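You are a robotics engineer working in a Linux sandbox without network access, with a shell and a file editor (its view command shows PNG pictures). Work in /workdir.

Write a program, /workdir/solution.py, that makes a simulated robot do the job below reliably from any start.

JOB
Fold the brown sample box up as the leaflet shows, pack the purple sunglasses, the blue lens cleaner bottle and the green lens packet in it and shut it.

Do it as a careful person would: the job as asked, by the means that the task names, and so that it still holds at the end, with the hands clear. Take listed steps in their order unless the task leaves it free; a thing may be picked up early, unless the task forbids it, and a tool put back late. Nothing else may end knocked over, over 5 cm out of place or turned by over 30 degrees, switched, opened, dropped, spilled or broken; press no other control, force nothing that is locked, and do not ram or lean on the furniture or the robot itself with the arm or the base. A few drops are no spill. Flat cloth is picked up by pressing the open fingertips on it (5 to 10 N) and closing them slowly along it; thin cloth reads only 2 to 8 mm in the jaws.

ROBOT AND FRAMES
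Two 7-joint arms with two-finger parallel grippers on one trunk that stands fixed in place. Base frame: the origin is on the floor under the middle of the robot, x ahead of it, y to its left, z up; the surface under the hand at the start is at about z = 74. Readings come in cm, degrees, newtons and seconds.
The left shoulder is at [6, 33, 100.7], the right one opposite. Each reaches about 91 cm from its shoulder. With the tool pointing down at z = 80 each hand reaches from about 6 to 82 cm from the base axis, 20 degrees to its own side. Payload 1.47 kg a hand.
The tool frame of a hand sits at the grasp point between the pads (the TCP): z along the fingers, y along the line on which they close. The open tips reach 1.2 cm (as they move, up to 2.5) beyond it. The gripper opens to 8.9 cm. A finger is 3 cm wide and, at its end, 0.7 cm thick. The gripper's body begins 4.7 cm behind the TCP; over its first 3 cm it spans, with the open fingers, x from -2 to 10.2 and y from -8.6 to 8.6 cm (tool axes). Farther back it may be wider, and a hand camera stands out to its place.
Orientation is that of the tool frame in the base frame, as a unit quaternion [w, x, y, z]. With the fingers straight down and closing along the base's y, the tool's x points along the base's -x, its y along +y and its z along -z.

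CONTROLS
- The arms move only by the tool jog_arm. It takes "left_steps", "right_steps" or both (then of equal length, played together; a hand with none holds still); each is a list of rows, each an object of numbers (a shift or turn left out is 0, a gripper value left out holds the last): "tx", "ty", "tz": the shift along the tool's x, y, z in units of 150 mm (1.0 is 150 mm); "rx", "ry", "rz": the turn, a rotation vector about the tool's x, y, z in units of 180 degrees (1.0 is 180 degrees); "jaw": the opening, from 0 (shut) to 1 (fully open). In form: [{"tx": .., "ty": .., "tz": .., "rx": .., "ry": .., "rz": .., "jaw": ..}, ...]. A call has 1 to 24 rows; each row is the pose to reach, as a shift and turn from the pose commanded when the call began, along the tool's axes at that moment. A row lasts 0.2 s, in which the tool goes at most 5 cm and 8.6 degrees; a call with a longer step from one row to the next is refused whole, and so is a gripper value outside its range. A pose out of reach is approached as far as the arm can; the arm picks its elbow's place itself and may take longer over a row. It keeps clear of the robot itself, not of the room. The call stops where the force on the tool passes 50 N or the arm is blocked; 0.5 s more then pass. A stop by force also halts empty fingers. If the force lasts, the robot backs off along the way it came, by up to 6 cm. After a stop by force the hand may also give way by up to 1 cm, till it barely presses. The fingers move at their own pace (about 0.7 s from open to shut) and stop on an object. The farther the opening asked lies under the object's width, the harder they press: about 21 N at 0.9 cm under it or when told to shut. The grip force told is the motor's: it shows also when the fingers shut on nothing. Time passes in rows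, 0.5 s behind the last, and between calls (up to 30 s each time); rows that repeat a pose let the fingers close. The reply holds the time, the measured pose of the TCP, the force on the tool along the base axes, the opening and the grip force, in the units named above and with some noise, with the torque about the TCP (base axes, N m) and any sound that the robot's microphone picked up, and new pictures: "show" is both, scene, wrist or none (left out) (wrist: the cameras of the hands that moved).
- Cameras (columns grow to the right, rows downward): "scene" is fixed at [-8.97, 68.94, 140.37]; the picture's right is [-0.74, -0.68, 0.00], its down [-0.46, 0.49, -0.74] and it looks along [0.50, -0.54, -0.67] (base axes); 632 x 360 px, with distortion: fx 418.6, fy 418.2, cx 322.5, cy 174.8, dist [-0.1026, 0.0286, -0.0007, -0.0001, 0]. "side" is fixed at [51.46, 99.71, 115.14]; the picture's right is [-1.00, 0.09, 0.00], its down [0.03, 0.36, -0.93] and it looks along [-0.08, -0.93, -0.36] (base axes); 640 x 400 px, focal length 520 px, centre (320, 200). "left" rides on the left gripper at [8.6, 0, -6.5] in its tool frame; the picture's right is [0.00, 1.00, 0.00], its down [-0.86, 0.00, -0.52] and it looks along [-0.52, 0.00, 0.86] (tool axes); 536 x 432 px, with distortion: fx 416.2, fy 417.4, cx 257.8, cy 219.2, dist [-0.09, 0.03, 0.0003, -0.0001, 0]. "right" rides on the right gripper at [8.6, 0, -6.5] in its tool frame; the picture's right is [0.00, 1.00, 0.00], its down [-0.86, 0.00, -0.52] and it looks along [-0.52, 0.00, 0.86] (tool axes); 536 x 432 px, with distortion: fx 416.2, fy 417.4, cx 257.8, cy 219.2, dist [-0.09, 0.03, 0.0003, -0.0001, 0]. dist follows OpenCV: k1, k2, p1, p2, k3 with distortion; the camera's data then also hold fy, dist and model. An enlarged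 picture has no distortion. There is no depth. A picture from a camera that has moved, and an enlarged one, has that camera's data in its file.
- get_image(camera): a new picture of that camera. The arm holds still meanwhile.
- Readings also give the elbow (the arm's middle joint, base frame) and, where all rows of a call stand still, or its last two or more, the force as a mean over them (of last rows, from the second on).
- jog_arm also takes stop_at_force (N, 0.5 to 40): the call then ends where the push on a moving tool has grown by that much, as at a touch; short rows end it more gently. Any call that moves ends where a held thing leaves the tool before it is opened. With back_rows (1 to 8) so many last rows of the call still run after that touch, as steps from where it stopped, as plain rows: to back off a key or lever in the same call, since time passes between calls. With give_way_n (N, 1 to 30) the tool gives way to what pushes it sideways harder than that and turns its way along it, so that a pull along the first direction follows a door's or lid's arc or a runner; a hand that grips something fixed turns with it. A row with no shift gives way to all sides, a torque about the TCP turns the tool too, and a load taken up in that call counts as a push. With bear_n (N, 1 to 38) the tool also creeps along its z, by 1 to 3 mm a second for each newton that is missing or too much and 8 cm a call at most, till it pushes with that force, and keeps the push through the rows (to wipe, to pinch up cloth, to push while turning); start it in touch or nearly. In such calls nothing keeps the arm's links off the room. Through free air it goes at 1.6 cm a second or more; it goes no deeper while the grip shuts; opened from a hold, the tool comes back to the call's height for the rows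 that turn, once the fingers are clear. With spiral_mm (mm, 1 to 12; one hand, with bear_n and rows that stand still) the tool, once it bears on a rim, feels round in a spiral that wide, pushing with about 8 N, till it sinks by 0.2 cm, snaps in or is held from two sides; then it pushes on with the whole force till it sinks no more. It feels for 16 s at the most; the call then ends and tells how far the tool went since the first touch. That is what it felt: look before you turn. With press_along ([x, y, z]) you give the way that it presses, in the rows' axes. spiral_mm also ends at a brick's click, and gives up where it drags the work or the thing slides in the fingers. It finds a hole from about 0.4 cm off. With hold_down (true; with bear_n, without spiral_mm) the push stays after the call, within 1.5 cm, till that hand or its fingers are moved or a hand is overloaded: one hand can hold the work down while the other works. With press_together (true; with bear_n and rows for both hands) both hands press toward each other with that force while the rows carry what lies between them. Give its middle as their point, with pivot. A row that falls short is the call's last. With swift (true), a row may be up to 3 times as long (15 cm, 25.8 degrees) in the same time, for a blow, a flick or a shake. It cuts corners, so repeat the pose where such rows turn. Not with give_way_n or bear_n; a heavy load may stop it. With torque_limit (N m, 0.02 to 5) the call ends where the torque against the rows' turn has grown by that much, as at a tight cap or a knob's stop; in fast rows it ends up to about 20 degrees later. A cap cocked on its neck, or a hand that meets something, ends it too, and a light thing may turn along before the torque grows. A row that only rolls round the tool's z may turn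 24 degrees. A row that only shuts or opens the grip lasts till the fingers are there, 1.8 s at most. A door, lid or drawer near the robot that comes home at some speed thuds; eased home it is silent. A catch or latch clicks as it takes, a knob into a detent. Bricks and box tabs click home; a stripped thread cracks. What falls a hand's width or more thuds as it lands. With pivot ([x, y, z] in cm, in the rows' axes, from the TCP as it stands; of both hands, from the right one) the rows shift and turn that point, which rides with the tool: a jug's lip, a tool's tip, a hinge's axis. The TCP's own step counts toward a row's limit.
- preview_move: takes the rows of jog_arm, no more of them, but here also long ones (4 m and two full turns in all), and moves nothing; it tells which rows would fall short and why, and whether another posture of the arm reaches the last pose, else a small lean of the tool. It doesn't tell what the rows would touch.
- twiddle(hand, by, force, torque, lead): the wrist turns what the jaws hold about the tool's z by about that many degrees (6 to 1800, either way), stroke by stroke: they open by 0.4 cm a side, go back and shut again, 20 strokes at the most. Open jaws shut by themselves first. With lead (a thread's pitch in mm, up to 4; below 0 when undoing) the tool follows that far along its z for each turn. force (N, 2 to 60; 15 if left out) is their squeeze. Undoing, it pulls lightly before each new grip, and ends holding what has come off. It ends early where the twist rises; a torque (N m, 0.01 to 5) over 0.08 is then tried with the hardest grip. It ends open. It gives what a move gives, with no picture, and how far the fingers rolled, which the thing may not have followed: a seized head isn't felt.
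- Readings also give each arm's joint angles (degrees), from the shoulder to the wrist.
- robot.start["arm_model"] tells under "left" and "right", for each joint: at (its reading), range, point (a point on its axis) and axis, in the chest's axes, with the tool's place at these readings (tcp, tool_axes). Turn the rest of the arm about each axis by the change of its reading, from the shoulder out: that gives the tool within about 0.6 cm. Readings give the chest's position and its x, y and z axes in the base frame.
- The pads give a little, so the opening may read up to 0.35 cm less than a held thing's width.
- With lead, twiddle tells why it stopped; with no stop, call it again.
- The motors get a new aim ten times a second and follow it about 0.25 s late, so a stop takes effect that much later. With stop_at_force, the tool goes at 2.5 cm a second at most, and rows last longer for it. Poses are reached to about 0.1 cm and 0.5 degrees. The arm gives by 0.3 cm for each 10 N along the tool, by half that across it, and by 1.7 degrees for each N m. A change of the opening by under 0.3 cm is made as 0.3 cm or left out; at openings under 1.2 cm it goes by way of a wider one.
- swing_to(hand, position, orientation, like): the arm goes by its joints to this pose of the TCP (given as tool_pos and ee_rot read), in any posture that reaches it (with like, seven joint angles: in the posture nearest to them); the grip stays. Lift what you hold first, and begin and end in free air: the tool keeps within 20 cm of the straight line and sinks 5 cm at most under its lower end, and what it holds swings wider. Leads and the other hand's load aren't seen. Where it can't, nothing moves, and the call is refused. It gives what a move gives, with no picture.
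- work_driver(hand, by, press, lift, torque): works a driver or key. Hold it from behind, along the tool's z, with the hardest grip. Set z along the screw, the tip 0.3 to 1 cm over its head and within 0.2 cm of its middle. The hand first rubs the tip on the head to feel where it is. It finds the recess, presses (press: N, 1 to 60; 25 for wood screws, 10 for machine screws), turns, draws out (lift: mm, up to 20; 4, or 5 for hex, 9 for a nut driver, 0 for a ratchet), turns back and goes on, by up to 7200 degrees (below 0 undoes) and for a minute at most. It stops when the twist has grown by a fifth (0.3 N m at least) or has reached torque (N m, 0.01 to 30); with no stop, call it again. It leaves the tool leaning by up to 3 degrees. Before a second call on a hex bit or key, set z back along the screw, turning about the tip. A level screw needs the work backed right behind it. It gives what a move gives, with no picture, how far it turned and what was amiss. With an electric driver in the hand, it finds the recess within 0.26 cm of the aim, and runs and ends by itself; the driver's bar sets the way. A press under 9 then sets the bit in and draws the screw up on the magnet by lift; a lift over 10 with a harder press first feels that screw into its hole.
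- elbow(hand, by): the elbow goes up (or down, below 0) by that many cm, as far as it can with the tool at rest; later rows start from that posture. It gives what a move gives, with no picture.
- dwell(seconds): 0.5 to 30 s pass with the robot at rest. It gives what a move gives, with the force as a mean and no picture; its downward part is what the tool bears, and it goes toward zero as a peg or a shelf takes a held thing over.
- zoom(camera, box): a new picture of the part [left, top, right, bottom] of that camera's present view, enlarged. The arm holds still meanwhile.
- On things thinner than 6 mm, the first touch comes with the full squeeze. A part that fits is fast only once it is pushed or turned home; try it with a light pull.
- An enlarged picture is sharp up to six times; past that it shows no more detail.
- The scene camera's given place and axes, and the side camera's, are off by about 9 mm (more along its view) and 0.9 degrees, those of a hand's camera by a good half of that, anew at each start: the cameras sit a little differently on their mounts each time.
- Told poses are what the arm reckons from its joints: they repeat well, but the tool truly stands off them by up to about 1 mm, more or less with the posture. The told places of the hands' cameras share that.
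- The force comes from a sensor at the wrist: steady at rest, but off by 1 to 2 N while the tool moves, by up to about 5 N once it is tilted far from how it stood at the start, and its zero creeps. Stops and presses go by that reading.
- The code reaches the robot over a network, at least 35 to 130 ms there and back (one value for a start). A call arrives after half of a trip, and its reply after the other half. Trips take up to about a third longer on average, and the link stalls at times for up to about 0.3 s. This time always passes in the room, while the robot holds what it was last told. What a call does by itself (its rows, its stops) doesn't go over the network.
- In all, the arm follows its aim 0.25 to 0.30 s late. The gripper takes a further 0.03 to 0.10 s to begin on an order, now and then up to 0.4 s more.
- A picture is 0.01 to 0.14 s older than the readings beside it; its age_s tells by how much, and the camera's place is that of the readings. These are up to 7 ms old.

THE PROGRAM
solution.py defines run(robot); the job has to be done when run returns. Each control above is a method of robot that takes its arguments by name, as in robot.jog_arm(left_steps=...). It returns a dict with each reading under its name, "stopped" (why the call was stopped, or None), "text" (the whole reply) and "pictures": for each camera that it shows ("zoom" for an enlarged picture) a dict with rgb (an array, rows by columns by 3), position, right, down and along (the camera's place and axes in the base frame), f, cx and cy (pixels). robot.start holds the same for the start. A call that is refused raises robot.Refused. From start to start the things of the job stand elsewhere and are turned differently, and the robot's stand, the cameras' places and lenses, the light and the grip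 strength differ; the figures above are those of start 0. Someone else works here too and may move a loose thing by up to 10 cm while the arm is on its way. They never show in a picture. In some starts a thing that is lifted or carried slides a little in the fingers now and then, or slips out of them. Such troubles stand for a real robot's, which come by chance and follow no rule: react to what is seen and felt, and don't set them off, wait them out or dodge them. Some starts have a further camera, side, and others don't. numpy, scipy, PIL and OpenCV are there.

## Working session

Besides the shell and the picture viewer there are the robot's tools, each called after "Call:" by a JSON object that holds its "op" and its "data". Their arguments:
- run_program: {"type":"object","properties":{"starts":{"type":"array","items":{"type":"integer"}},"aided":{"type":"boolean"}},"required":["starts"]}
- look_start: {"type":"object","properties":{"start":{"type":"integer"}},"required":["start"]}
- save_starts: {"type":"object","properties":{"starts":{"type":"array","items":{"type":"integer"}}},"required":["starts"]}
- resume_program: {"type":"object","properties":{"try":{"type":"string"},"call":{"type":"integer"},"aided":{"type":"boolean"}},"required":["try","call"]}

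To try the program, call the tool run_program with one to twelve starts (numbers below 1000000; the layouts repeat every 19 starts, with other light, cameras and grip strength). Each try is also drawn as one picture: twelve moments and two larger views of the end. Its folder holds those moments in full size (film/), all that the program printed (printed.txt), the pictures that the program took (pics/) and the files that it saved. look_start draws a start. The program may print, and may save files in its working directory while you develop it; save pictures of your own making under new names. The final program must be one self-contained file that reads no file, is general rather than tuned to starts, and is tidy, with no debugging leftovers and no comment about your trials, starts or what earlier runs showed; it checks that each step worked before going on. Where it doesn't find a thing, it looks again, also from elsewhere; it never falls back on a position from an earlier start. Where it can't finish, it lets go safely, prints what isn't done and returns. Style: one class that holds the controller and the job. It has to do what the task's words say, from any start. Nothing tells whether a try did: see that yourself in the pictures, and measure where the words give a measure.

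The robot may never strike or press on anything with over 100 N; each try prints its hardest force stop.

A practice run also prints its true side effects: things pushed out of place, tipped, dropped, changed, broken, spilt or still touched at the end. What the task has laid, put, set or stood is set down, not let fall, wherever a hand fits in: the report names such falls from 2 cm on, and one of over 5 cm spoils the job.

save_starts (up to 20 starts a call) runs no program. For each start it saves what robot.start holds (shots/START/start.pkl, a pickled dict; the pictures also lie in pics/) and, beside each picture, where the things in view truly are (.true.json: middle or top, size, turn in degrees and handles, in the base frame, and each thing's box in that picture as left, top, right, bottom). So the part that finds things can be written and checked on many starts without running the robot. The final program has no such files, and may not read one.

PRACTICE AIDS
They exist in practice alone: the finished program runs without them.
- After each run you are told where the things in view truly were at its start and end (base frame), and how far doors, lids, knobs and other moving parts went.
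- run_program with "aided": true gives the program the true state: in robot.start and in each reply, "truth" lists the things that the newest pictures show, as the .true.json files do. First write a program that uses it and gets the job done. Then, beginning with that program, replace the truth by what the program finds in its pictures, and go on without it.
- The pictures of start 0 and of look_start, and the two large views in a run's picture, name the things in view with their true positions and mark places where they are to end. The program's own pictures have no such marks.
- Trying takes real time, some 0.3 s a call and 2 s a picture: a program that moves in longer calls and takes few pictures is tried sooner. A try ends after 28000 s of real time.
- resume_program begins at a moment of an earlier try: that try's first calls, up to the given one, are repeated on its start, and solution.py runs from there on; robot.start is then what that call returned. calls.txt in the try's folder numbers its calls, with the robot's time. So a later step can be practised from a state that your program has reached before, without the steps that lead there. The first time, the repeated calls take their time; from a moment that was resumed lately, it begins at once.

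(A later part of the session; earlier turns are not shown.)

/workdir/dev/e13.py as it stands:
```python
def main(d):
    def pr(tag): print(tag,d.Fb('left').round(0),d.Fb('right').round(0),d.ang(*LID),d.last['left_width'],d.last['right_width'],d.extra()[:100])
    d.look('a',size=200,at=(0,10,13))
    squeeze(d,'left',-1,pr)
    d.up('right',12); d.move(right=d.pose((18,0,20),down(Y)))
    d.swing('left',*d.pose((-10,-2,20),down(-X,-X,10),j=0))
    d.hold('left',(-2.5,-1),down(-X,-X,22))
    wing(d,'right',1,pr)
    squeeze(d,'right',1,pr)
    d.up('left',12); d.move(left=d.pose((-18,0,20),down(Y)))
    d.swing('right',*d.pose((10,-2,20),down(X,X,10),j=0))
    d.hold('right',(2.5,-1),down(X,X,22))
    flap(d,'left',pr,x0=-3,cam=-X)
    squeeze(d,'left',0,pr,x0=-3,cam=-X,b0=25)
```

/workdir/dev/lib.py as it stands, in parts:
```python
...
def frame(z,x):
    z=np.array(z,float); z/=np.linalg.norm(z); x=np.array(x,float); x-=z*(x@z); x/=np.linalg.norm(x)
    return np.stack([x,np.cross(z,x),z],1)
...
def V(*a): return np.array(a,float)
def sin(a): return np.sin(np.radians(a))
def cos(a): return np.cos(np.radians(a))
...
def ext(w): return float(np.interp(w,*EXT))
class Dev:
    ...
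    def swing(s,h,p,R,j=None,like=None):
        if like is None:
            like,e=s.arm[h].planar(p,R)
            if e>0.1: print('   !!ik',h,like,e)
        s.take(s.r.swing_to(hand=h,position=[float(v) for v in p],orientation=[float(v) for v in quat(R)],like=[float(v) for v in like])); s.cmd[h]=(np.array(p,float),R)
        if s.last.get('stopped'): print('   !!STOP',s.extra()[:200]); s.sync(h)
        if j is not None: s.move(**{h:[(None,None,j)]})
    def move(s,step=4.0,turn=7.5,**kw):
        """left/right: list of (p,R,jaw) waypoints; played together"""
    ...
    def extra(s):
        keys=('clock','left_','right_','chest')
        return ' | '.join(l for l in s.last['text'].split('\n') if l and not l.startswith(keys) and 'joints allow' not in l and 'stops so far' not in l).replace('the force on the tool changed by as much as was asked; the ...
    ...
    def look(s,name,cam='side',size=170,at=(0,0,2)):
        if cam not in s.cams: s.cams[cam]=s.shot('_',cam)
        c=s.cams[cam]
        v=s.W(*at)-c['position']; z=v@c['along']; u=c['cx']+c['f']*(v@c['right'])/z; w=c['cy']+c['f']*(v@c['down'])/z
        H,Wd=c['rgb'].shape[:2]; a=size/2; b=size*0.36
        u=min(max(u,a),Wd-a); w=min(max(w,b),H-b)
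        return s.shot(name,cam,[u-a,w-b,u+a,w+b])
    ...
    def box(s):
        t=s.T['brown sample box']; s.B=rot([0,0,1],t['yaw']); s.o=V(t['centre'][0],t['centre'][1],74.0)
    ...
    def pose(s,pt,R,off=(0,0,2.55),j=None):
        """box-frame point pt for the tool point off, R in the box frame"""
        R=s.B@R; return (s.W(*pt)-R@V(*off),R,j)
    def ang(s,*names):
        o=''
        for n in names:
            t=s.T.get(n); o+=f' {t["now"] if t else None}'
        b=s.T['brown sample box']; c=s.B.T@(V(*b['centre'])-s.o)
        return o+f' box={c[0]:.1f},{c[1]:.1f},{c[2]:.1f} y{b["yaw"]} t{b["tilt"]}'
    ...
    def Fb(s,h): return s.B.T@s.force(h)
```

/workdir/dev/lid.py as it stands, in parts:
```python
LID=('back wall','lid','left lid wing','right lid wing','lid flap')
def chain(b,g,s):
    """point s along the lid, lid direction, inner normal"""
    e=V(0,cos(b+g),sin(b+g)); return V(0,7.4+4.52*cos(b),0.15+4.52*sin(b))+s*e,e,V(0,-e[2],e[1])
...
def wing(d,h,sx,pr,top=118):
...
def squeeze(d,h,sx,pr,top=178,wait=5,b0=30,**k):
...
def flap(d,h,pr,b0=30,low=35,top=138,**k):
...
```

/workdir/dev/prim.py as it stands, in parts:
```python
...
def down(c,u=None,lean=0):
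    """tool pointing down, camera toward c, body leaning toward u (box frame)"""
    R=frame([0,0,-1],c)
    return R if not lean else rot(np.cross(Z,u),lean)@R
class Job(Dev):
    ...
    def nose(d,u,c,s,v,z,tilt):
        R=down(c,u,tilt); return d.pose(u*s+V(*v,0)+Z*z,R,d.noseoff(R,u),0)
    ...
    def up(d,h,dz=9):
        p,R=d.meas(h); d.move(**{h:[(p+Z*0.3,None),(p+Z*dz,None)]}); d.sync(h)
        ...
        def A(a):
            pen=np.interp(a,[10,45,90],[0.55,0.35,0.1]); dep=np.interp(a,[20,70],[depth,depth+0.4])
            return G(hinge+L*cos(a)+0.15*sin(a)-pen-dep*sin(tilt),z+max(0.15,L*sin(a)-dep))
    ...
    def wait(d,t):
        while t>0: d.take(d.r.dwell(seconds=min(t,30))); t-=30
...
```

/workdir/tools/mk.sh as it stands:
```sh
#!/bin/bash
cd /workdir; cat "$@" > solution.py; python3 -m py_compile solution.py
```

Call:
{"op": "resume_program", "data": {"try": "032_start7", "call": 162, "aided": true}}

```text
start 7: the program ran to its end; ended at 682 s after 66 calls; force stops 0; side effects: sample box is still touched; picture: runs/033_start7/film.png
truly, at the start (base frame, cm): brown sample box middle [41.4, 15.5, 74.1], turned -92.0 degrees; purple sunglasses middle [33.6, -15.5, 76.3], turned 104.0 degrees; brown sample box inside top [41.6, 15.5, 74.3], turned -92.0 degrees; blue lens cleaner bottle middle [42.9, -17.9, 75.6], turned 108.0 degrees; green lens packet middle [40.9, -9.7, 75.4], turned 99.0 degrees; goods tray middle [38.4, -14.4, 74.5], turned 104.0 degrees; brown sample box left side middle [41.7, 26.9, 74.1], turned to 0.0 degrees (shut 90.0, open 0.0); brown sample box back wall middle [51.1, 15.3, 74.1], turned to -0.0 degrees (shut 90.0, open 0.0); brown sample box front wall middle [31.7, 15.8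, 74.1], turned to -0.0 degrees (shut 90.0, open 0.0); brown sample box left back ear middle [51.3, 26.6, 74.1], turned to 0.0 degrees (shut 90.0, open 0.0); brown sample box left front ear middle [31.8, 27.2, 74.1], turned to -0.0 degrees (shut 90.0, open 0.0); brown sample box wall top middle [29.1, 15.9, 74.1], turned to -0.0 degrees (shut 90.0, open 0.0); brown sample box right side middle [41.1, 4.1, 74.1], turned to 0.0 degrees (shut 90.0, open 0.0); brown sample box inner wall middle [26.6, 16.0, 74.1], turned to 0.0 degrees (shut 90.0, open 0.0); brown sample box right back ear middle [50.7, 3.9, 74.1], turned to 0.0 degrees (shut 90.0, open 0.0); brown sample box right front ear middle [31.1, 4.4, 74.1], turned to -0.0 degrees (shut 90.0, open 0.0)
truly, at the end (base frame, cm): brown sample box middle [38.5, 15.7, 74.1], turned -93.0 degrees; purple sunglasses middle [33.6, -15.5, 76.3], turned 104.0 degrees; brown sample box inside top [38.7, 15.7, 74.3], turned -93.0 degrees; blue lens cleaner bottle middle [42.9, -17.9, 75.6], turned 108.0 degrees; green lens packet middle [40.9, -9.7, 75.4], turned 99.0 degrees; brown sample box right side middle [38.1, 6.5, 76.4], turned to 88.8 degrees (shut 90.0, open 0.0); brown sample box inner wall middle [31.8, 16.1, 76.6], turned to 99.4 degrees (shut 90.0, open 0.0); brown sample box wall top middle [31.4, 16.1, 78.7], turned to 79.5 degrees (shut 90.0, open 0.0); brown sample box front wall middle [31.1, 16.1, 76.4], turned to 89.5 degrees (shut 90.0, open 0.0); brown sample box right back ear middle [45.0, 8.7, 76.4], turned to 96.4 degrees (shut 90.0, open 0.0); brown sample box lid flap middle [60.2, 14.6, 85.3], turned to 98.3 degrees (shut 90.0, open 0.0); brown sample box left lid wing middle [55.4, 23.2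, 81.8], turned to 100.8 degrees (shut 90.0, open 0.0); brown sample box back wall middle [47.8, 15.2, 75.4], turned to 33.4 degrees (shut 90.0, open 0.0); brown sample box left side middle [39.0, 24.9, 76.4], turned to 88.8 degrees (shut 90.0, open 0.0); brown sample box left back ear middle [46.1, 22.0, 76.4], turned to 86.2 degrees (shut 90.0, open 0.0); brown sample box lid middle [55.6, 14.8, 80.3], turned to -1.6 degrees (shut 90.0, open 0.0)
truly, parts that move: brown sample box left side turns from 90 (shut) to 0 (open) degrees: 0 at the start, 0 to 88.9 on the way, 88.8 at the end; brown sample box back wall turns from 90 (shut) to 0 (open) degrees: -0 at the start, -0 to 86.6 on the way, 33.4 at the end; brown sample box front wall turns from 90 (shut) to 0 (open) degrees: -0 at the start, -0 to 89.5 on the way, 89.5 at the end; brown sample box left back ear turns from 90 (shut) to 0 (open) degrees: 0 at the start, 0 to 89.3 on the way, 86.2 at the end; brown sample box left front ear turns from 90 (shut) to 0 (open) degrees: -0 at the start, -0 to -0 on the way, -0 at the end; brown sample box wall top turns from 90 (shut) to 0 (open) degrees: -0 at the start, -0 to 79.6 on the way, 79.5 at the end; brown sample box right side turns from 90 (shut) to 0 (open) degrees: 0 at the start, 0 to 88.9 on the way, 88.8 at the end; brown sample box inner wall turns from 90 (shut) to 0 (open) degrees: 0 at the start, 0 to 99.4 on the way, 99.4 at the end
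.0 t0 3.87 0.0 
140 [-5.  2. -0.] [ 4. -1. 26.]  84.8 5.7 132.7 0.0 -1.1 box=-0.0,0.2,0.1 y-92.0 t0 2.13 0.0 
178 [-5.  2.  0.] [ 4. -1. 27.]  84.7 5.2 172.0 0.0 -1.1 box=-0.0,0.2,0.1 y-92.0 t0 0.65 0.0 
free [-0.  1. -0.] [ 4. -1. 27.]  39.3 -0.1 100.8 0.0 -1.1 box=-0.0,0.2,0.1 y-92.0 t0 6.53 0.0 
hold [-0. -5. 30.] [-0. -1. 28.]  box=0.2,0.1,0.1 y-92.0 t0
swept [-1. -0. 28.] [-0.  2.  1.]  84.6 5.2 100.8 1.0 -1.1 box=0.0,0.0,0.1 y-92.0 t0 0.0 8.01 
pinched [-0. -0. 28.] [-1.  2.  3.]  86.2 2.5 100.8 0.7 -1.1 box=0.0,0.0,0.1 y-92.0 t0 0.0 0.29 
60 [-1.  0. 28.] [-0.  1.  4.]  86.6 1.8 100.8 59.6 -1.1 box=0.0,0.0,0.1 y-92.0 t0 0.0 0.31 
118 [-0. -0. 28.] [2. 0. 4.]  86.0 2.6 100.8 117.6 -1.1 box=0.0,0.0,0.1 y-92.0 t0 0.0 0.31 
free [-0.  0. 27.] [ 0. -0.  2.]  38.3 -0.3 100.8 58.9 -1.1 box=0.0,0.0,0.1 y-92.0 t0 0.0 4.0 
swept [-1.  1. 28.] [-1.  2.  1.]  84.9 5.4 100.8 58.9 -1.1 box=-0.0,0.1,0.1 y-92.0 t0 0.0 8.01 
set [-1.  0. 28.] [-0.  2.  1.]  84.1 5.6 100.8 58.9 -1.1 box=-0.0,0.1,0.1 y-92.0 t0 0.0 5.15 
90 [-1.  1. 28.] [1. 3. 0.]  84.9 5.8 100.8 84.4 -1.1 box=-0.0,0.1,0.1 y-92.0 t0 0.0 3.85 
140 [-1.  0. 28.] [5. 2. 1.]  83.9 5.9 100.8 132.0 -1.1 box=-0.0,0.1,0.1 y-92.0 t0 0.0 2.13 
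178 [-1.  0. 28.] [4. 2. 1.]  85.0 4.1 100.8 172.0 -1.1 box=-0.0,0.1,0.1 y-92.0 t0 0.0 0.6 
free [-1.  1. 28.] [-1.  3.  0.]  38.6 -0.2 100.8 100.6 -1.1 box=-0.0,0.1,0.1 y-91.0 t0 0.0 6.47 
hold [ 2. -4. 20.] [ 4. -3. 26.]  box=-0.2,-0.2,0.1 y-91.0 t0
swept [ 0.  2. -0.] [ 3. -2. 28.]  83.7 5.8 100.8 100.6 0.2 box=0.0,0.0,0.1 y-91.0 t0 8.01 0.0 
pinched [-1.  2.  1.] [ 2. -1. 27.]  82.8 6.7 100.8 100.2 -1.3 box=0.0,0.0,0.1 y-91.0 t0 0.29 0.0 
0.6 [-0.  2.  2.] [ 2. -1. 28.]  52.6 4.7 100.8 100.2 60.3 box=0.0,0.0,0.1 y-91.0 t0 0.31 0.0 
1 [-1.  2.  1.] [ 2. -1. 28.]  33.6 1.8 100.8 100.2 101.8 box=-0.0,0.1,0.1 y-91.0 t0 0.29 0.0 
free [-0.  2. -0.] [ 2. -1. 27.]  38.8 1.7 100.8 100.2 49.7 box=-0.0,0.1,0.1 y-91.0 t0 4.0 0.0 
swept [-1.  5. -1.] [ 5. -1. 29.]  83.3 8.6 100.8 99.2 48.6 box=0.2,0.3,0.1 y-94.0 t0 8.09 0.0 
set [-0.  2. -0.] [ 3. -1. 28.]  83.5 7.5 100.8 98.1 48.6 box=0.1,0.2,0.1 y-93.0 t0 5.28 0.0 
90 [2. 3. 2.] [ 3. -1. 28.]  82.7 9.8 100.8 98.0 80.3 box=0.1,0.2,0.1 y-93.0 t0 3.87 0.0 
140 [0. 2. 5.] [ 3. -0. 27.]  82.2 9.5 100.8 98.1 132.8 box=0.1,0.2,0.1 y-93.0 t0 2.08 0.0 
178 [1. 2. 5.] [ 2. -1. 27.]  83.7 6.7 100.8 97.8 172.0 box=0.1,0.2,0.1 y-93.0 t0 0.6 0.0 
free [-0.  2. -0.] [ 3. -1. 28.]  33.4 -1.6 100.8 97.8 98.3 box=0.1,0.2,0.1 y-93.0 t0 6.53 0.0
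```

```bash
cd /workdir
tail -1 runs/033*/calls.txt; python3 tools/show.py 033 3 0.7 '^(d|f|s.*)$'
cat >> dev/lid.py <<'E'
FING=np.array([(sx*a,sy*b,z) for sx in(1,-1) for sy in(1,-1) for a,b,zs in((1.5,0.6,np.linspace(-1.7,2.5,15)),(0.75,1.28,np.linspace(-2.4,1.6,15))) for z in zs])-V(0,0,2.5)
def pushpose(d,b,g,s,gapn=0,x=-5.5,t=62):
    R=frame(V(sin(t),0,-cos(t)),Z); p,e,n=chain(b,g,s); F=FING@R.T; F=F[F[:,0]+x>-8.85]
    c=F.mean(0); q=p+X*x-n*((F@n).max()+0.15+gapn)-e*(c@e)
    return d.pose(q,R,(0,0,2.5),0)
E
cat > dev/e14.py <<'E'
def main(d):
    def pr(tag): print(tag,d.Fb('left').round(0),d.Fb('right').round(0),d.ang(*LID),d.last['right_width'],d.extra()[:100])
    d.look('a',size=200,at=(0,6,8))
    d.up('right',10); d.box()
    RA=down(X,X,45); RA=frame(RA[:,2],Z); A=lambda k,w:d.pose(V(5.3,-7.08,3.6)-RA[:,2]*k,RA,(0,0,2.5),w/8.88)
    d.move(left=d.pose((-20,18,22),down(Y,-X,30),j=0))
    d.swing('right',*A(12,3)); d.move(right=[A(0,3)]); d.move(right=[A(0,0)]); d.move(right=[A(-0.2,0)]); pr('pinch')
    P=lambda *a,**k:pushpose(d,*a,**k)
    d.swing('left',*P(40,0,8,x=-17)); d.move(left=[P(26,0,8,x=-13) if 0 else (P(26,0,8)[0]+d.B@V(-8,0,0),None),P(26,0,8)]); pr('under')
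    d.move(left=[P(b,0,s) for b,s in zip(np.linspace(33,90,7),np.linspace(8,9.5,7))]); pr('up')
    for gg in ((8,16,24,32,40),(46,52),(57,62)):
        d.move(left=[P(91,g,9.5+g/60) for g in gg]); pr(gg[-1])
    d.look('b',size=160,at=(0,0,5))
    d.move(right=[A(0,1.8)]*2+[A(9,1.8)]); pr('let go')
    N=lambda s,z:d.nose(-Y,X,s,(3,0),z,15)
    d.move(right=[d.pose((14,-13,10),RA),N(11,8),N(9,2),N(7.6,2)]); pr('stop')
    for gg in ((66,70),(74,78),(82,85),(88,),(89,),(91,),(93,)):
        d.move(left=[P(91,g,9.5+g/60) for g in gg]); pr(gg[-1])
    d.look('c',size=160,at=(0,0,5))
    d.move(left=[P(91,88,11),P(91,80,11),P(91,90,11,8)]); pr('released')
    d.move(right=[N(10,2),N(12,10)]); d.wait(5); d.look('e',size=160,at=(0,0,5)); pr('end')
E
tools/mk.sh dev/lib.py dev/prim.py dev/lid.py dev/e14.py; python3 tools/mock.py 033 2>&1 | awk 'NR<25'
```

```text
228 681.8 s jog_arm
/workdir/runs/033_start7 ['s-1', 'd', 's1', 'f', 's0']
/workdir/solution.py:325: RuntimeWarning: Mean of empty slice.
  c=F.mean(0); q=p+X*x-n*((F@n).max()+0.15+gapn)-e*(c@e)
numpy/_core/_methods.py:136: RuntimeWarning: invalid value encountered in divide
  ret = um.true_divide(
Traceback (most recent call last):
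  File "/workdir/tools/mock.py", line 44, in <module>
    with contextlib.redirect_stdout(io.StringIO()): runpy.run_path('/workdir/solution.py')['run'](m)
                                                    ~~~~~~~~~~~~~~~~~~~~~~~~~~~~~~~~~~~~~~~~~~~~~^^^
  File "/workdir/solution.py", line 265, in run
    try: main(d)
         ~~~~^^^
  File "/workdir/solution.py", line 335, in main
    d.swing('left',*P(40,0,8,x=-17)); d.move(left=[P(26,0,8,x=-13) if 0 else (P(26,0,8)[0]+d.B@V(-8,0,0),None),P(26,0,8)]); pr('under')
                    ~^^^^^^^^^^^^^^
  File "/workdir/solution.py", line 334, in <lambda>
    P=lambda *a,**k:pushpose(d,*a,**k)
                    ~~~~~~~~^^^^^^^^^^
  File "/workdir/solution.py", line 325, in pushpose
    c=F.mean(0); q=p+X*x-n*((F@n).max()+0.15+gapn)-e*(c@e)
                            ~~~~~~~~~^^
ValueError: zero-size array to reduction operation maximum which has no identity
```

View /workdir/tmp/v.png

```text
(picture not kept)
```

```bash
cd /workdir; python3 - <<'E'
s=open('dev/e14.py').read()
a=s.index("    d.swing('left',*P(40"); b=s.index("\n",a)
s=s[:a]+"    p,R,j=P(26,0,8); d.swing('left',p+d.B@V(-10,0,5),R,0); d.move(left=[(p+d.B@V(-7,0,0),R),(p,R)]); pr('under')"+s[b:]
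open('dev/e14.py','w').write(s)
E
tools/mk.sh dev/lib.py dev/prim.py dev/lid.py dev/e14.py; python3 tools/mock.py 033 2>&1 | awk 'NR<25'; python3 - <<'E'
import sys,runpy,numpy as np
g=runpy.run_path('/workdir/solution.py')
class D:
    def pose(s,q,R,off,j): return q
for a in ((26,0,8),(33,0,8),(90,0,9.5),(91,62,10.5),(91,89,11)): print(a,g['pushpose'](D(),*a))
E
```

```text
mock ok 33 calls 47 s {'left': array([ -20.,   -6.,   -1.,  152.,   56.,   79., -148.]), 'right': array([ 57.,  42.,  32.,  84., 140., -64.,  14.])}
(26, 0, 8) [-5.5  19.68  2.39]
(33, 0, 8) [-5.5  19.15  3.91]
(90, 0, 9.5) [-5.5   8.83 13.03]
(91, 62, 10.5) [-5.5  -0.85 10.63]
(91, 89, 11) [-5.5  -3.68  6.14]
```

Call:
{"op": "resume_program", "data": {"try": "033_start7", "call": 228, "aided": true}}

```text
start 7: the program ran to its end; ended at 731 s after 32 calls; force stops 0; side effects: sample box lid is still touched; picture: runs/034_start7/film.png
truly, at the start (base frame, cm): brown sample box middle [41.4, 15.5, 74.1], turned -92.0 degrees; purple sunglasses middle [33.6, -15.5, 76.3], turned 104.0 degrees; brown sample box inside top [41.6, 15.5, 74.3], turned -92.0 degrees; blue lens cleaner bottle middle [42.9, -17.9, 75.6], turned 108.0 degrees; green lens packet middle [40.9, -9.7, 75.4], turned 99.0 degrees; goods tray middle [38.4, -14.4, 74.5], turned 104.0 degrees; brown sample box left side middle [41.7, 26.9, 74.1], turned to 0.0 degrees (shut 90.0, open 0.0); brown sample box back wall middle [51.1, 15.3, 74.1], turned to -0.0 degrees (shut 90.0, open 0.0); brown sample box front wall middle [31.7, 15.8, 74.1], turned to -0.0 degrees (shut 90.0, open 0.0); brown sample box left back ear middle [51.3, 26.6, 74.1], turned to 0.0 degrees (shut 90.0, open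 0.0); brown sample box left front ear middle [31.8, 27.2, 74.1], turned to -0.0 degrees (shut 90.0, open 0.0); brown sample box wall top middle [29.1, 15.9, 74.1], turned to -0.0 degrees (shut 90.0, open 0.0); brown sample box right side middle [41.1, 4.1, 74.1], turned to 0.0 degrees (shut 90.0, open 0.0); brown sample box inner wall middle [26.6, 16.0, 74.1], turned to 0.0 degrees (shut 90.0, open 0.0); brown sample box right back ear middle [50.7, 3.9, 74.1], turned to 0.0 degrees (shut 90.0, open 0.0); brown sample box right front ear middle [31.1, 4.4, 74.1], turned to -0.0 degrees (shut 90.0, open 0.0)
truly, at the end (base frame, cm): brown sample box middle [37.5, 17.4, 74.2], turned -66.0 degrees; purple sunglasses middle [33.6, -15.5, 76.3], turned 104.0 degrees; brown sample box inside top [37.7, 17.5, 74.3], turned -66.0 degrees; blue lens cleaner bottle middle [42.9, -17.9, 75.6], turned 108.0 degrees; green lens packet middle [40.9, -9.7, 75.4], turned 99.0 degrees; brown sample box left lid wing middle [35.7, 25.7, 81.9], turned to 100.8 degrees (shut 90.0, open 0.0); brown sample box lid flap middle [34.6, 16.1, 85.8], turned to 101.4 degrees (shut 90.0, open 0.0); brown sample box lid middle [40.2, 18.6, 83.0], turned to 61.2 degrees (shut 90.0, open 0.0); brown sample box wall top middle [31.0, 14.5, 78.7], turned to 77.5 degrees (shut 90.0, open 0.0); brown sample box front wall middle [30.7, 14.4, 76.4], turned to 89.5 degrees (shut 90.0, open 0.0); brown sample box inner wall middle [31.4, 14.7, 76.6], turned to 101.4 degrees (shut 90.0, open 0.0); brown sample box left front ear middle [28.5, 20.3, 76.4], turned to 89.6 degrees (shut 90.0, open 0.0); brown sample box left side middle [33.8, 25.8, 76.4], turned to 89.4 degrees (shut 90.0, open 0.0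); brown sample box left back ear middle [41.3, 26.3, 76.4], turned to 88.7 degrees (shut 90.0, open 0.0); brown sample box back wall middle [44.7, 20.6, 76.4], turned to 78.8 degrees (shut 90.0, open 0.0); brown sample box right lid wing middle [42.5, 10.4, 81.9], turned to 101.2 degrees (shut 90.0, open 0.0)
truly, parts that move: brown sample box left side turns from 90 (shut) to 0 (open) degrees: 0 at the start, 0 to 89.4 on the way, 89.4 at the end; brown sample box back wall turns from 90 (shut) to 0 (open) degrees: -0 at the start, -0 to 90.8 on the way, 78.8 at the end; brown sample box front wall turns from 90 (shut) to 0 (open) degrees: -0 at the start, -0 to 90.5 on the way, 89.5 at the end; brown sample box left back ear turns from 90 (shut) to 0 (open) degrees: 0 at the start, 0 to 94.5 on the way, 88.7 at the end; brown sample box left front ear turns from 90 (shut) to 0 (open) degrees: -0 at the start, -0 to 90 on the way, 89.6 at the end; brown sample box wall top turns from 90 (shut) to 0 (open) degrees: -0 at the start, -0 to 79.6 on the way, 77.5 at the end; brown sample box right side turns from 90 (shut) to 0 (open) degrees: 0 at the start, 0 to 89.8 on the way, 89.8 at the end; brown sample box inner wall turns from 90 (shut) to 0 (open) degrees: 0 at the start, 0 to 101.5 on the way, 101.4 at the end
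pinch [-0.  1.  0.] [-1.  2.  5.]  33.7 -1.6 100.8 97.8 98.3 box=-0.1,-0.0,0.2 y-93.0 t0 0.96 
under [-0.  1. -0.] [-2.  1.  6.]  34.0 -1.5 100.8 97.8 98.3 box=-0.1,0.1,0.2 y-93.0 t0 0.96 
up [-1.  2. -1.] [-1.  1.  5.]  86.0 5.4 100.8 97.8 98.3 box=-0.1,-0.0,0.3 y-93.0 t1 0.96 
40 [0. 3. 1.] [-0. -0.  7.]  86.0 38.3 100.8 97.8 98.3 box=-0.2,-0.2,0.3 y-92.0 t1 0.96 
52 [-0.  4.  1.] [-1. -1.  5.]  86.0 49.1 100.8 101.0 98.3 box=-0.3,-0.3,0.2 y-92.0 t1 0.96 
62 [0. 9. 7.] [-0. -3.  6.]  90.8 55.6 100.8 113.1 98.3 box=-0.4,-0.5,0.2 y-91.0 t0 0.99 
let go [-0.  2.  1.] [-1.  1.  2.]  90.6 57.7 100.8 101.3 98.3 box=-0.4,-0.8,0.1 y-88.0 t0 1.87 
stop [-1.  2.  1.] [ 1. -1.  2.]  90.5 57.0 100.8 101.2 104.5 box=-0.9,-0.1,0.1 y-79.0 t0 0.0 
70 [-0.  2.  1.] [ 1. -1.  2.]  90.5 65.4 100.8 101.2 104.4 box=-1.2,-0.3,0.2 y-74.0 t0 0.0 
78 [0. 1. 1.] [ 0. -0.  2.]  90.6 74.9 100.8 101.2 101.7 box=-1.4,-0.5,0.1 y-71.0 t0 0.0 
85 [-0.  2.  1.] [ 1. -1.  2.]  90.6 83.3 100.8 101.2 101.5 box=-1.6,-0.7,0.2 y-70.0 t0 0.0 
88 [-0.  2.  1.] [ 1. -1.  2.]  90.6 87.6 100.8 101.2 101.5 box=-1.7,-0.7,0.1 y-69.0 t0 0.0 
89 [-0.  1.  2.] [ 1. -1.  2.]  90.5 88.7 100.8 101.2 101.5 box=-1.7,-0.7,0.1 y-69.0 t0 0.0 
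91 [-0.  3.  3.] [ 1. -1.  2.]  90.6 91.0 100.8 101.2 101.5 box=-1.7,-0.7,0.1 y-69.0 t0 0.0 
93 [0. 3. 7.] [ 1. -1.  2.]  90.6 92.5 100.8 101.2 101.5 box=-1.7,-0.7,0.1 y-69.0 t0 0.0 
released [-0.  1.  0.] [ 1. -1.  2.]  78.9 61.3 100.8 101.2 101.4 box=-1.9,-0.8,0.1 y-66.0 t0 0.0 
end [-0.  1.  0.] [ 0. -0.  2.]  78.8 61.2 100.8 101.2 101.4 box=-1.9,-0.9,0.2 y-66.0 t0 0.0 3.48 times; it has an f, cx and cy of its own
```

```bash
cd /workdir
sed -n '205,220p' runs/033*/calls.txt | tr '\n' ';'
cat >> dev/lid.py <<'E'
def corner(d,Q,a,w,lean=50,x0=0.5,off=(0,0,0)):
    """rear pad's deepest corner at Q, tool axis (tip to body) at a degrees from +Y"""
    t=V(0,cos(a),sin(a)); g=V(0,-t[2],t[1]); R=frame(-(t*cos(lean)-X*sin(lean)),-t)
    return d.pose(Q+X*x0+g*w/2+V(*off),R,(1.5,0,ext(w)),w/8.88)
def onlid(b,g,s):
    p,e,n=chain(b,g,s); return p-n*0.15
def vee(d,g,th,s=10,r=2.3,**k):
    Q=onlid(90.5,g,s); f=90.5+g+th; P=chain(90.5,g,13.77)[0]+r*V(0,cos(f),sin(f))+0.15*V(0,sin(f),-cos(f)); v=P-Q
    return corner(d,Q,np.degrees(np.arctan2(v[2],v[1]))%360-90,np.linalg.norm(v),**k)
E
cat > dev/e14.py <<'E'
def main(d):
    def pr(tag): print(tag,d.Fb('left').round(0),d.Fb('right').round(0),d.ang('back wall','lid','lid flap'),d.extra()[:100])
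    d.look('a',size=200,at=(0,6,8))
    d.up('right',10); d.box()
    RA=down(X,X,45); RA=frame(RA[:,2],Z); A=lambda k,w:d.pose(V(5.3,-7.08,3.6)-RA[:,2]*k,RA,(0,0,2.5),w/8.88)
    d.swing('left',*corner(d,onlid(40,0,10),60,8,off=(-14,2,8)))
    d.swing('right',*A(12,3)); d.move(right=[A(0,3)]); d.move(right=[A(0,0)]); d.move(right=[A(-0.2,0)]); pr('pinch')
    C=lambda b,g,s,a,w=8.4,**k:corner(d,onlid(b,g,s),a,w,**k)
    d.move(left=[C(27,0,10,50,off=(-12,0,1)),C(27,0,10,50)]); pr('under')
    d.move(left=[C(b,0,s,a) for b,s,a in zip(np.linspace(34,90,7),np.linspace(10,11.3,7),np.linspace(54,85,7))]); pr('up')
    d.move(left=[C(90.5,g,s,a) for g,s,a in zip(np.linspace(6,36,6),np.linspace(11.2,10,6),np.linspace(82,56,6))]); pr('36')
    d.move(left=[C(90.5,36,10,56,7),vee(d,36,54),vee(d,36,54)]); pr('vee'); d.look('b',size=160,at=(0,0,8))
    d.move(right=[A(0,1.8)]*2+[A(11,1.8)]); pr('let go')
    RS=frame(-(Z*cos(40)+X*sin(40)),Z); S=lambda x,y,z:d.pose((x,y,z),RS,(0,0,2.5),0)
    d.move(right=[S(16,-5,11),S(16,11,8),S(1,11,2.2),S(1,8.9,2.2)]); pr('stop')
    for L in (((42,56),(48,59),(55,63)),((61,70),(66,80),(69,90),(71,100)),((73,106),(75,107)),((77,107),(78.5,106))):
        d.move(left=[vee(d,g,t,r=np.interp(g,[60,78],[2.3,2.0])) for g,t in L]); pr(L[-1])
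    d.look('c',size=160,at=(0,0,5))
    d.move(left=[C(90.5,78.5,10,105,5),C(90.5,79,10,95,6),C(90.5,80,10,80,6)]); pr('open')
    d.move(left=[C(90.5,g,10,75,6) for g in (83,86,89,90.5)]); pr('pressed')
    d.move(left=[C(90.5,90,10,75,6,off=(0,0,k)) for k in (0.5,1.5,9)]); pr('released')
    d.move(right=[S(1,11,2.2),S(16,11,10)]); d.wait(10); d.look('e',size=160,at=(0,0,5)); pr('end')
E
tools/mk.sh dev/lib.py dev/prim.py dev/lid.py dev/e14.py; python3 tools/mock.py 033 53 2>&1 | awk 'NR<25'
```

```text
205 634.9 s jog_arm;206 636.3 s jog_arm;207 637.5 s jog_arm;208 639.1 s jog_arm;209 640.5 s jog_arm;210 643.2 s swing_to;211 644.6 s jog_arm;212 648.2 s jog_arm;213 650.0 s jog_arm;214 651.9 s jog_arm;215 653.3 s jog_arm;216 653.3 s zoom;217 655.3 s jog_arm;218 657.9 s jog_arm;219 660.6 s swing_to;220 661.8 s jog_arm;MOCK gap 13 (1.9, 'f', 'cam')
MOCK gap 17 (0.9, 'kn', 'cam')
MOCK gap 18 (1.5, 'kn', 'cam')
mock ok 29 calls 47 s {'left': array([ -4., -16.,   4., 153.,  55.,  71.,  64.]), 'right': array([  20.,   36.,   -7.,   99., -120.,  -51.,   63.])}
```

```bash
cd /workdir && ls && wc -l dev/*.py
```

```text
__pycache__
dev
pics
runs
shots
solution.py
start0
tmp
tools
   20 dev/e1.py
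   14 dev/e10.py
   12 dev/e11.py
   29 dev/e12.py
   14 dev/e13.py
   22 dev/e14.py
   10 dev/e2.py
   27 dev/e3.py
    9 dev/e4.py
   34 dev/e5.py
   34 dev/e6.py
   14 dev/e7.py
   29 dev/e8.py
   31 dev/e9.py
  166 dev/lib.py
   68 dev/lid.py
  101 dev/prim.py
  634 total
```

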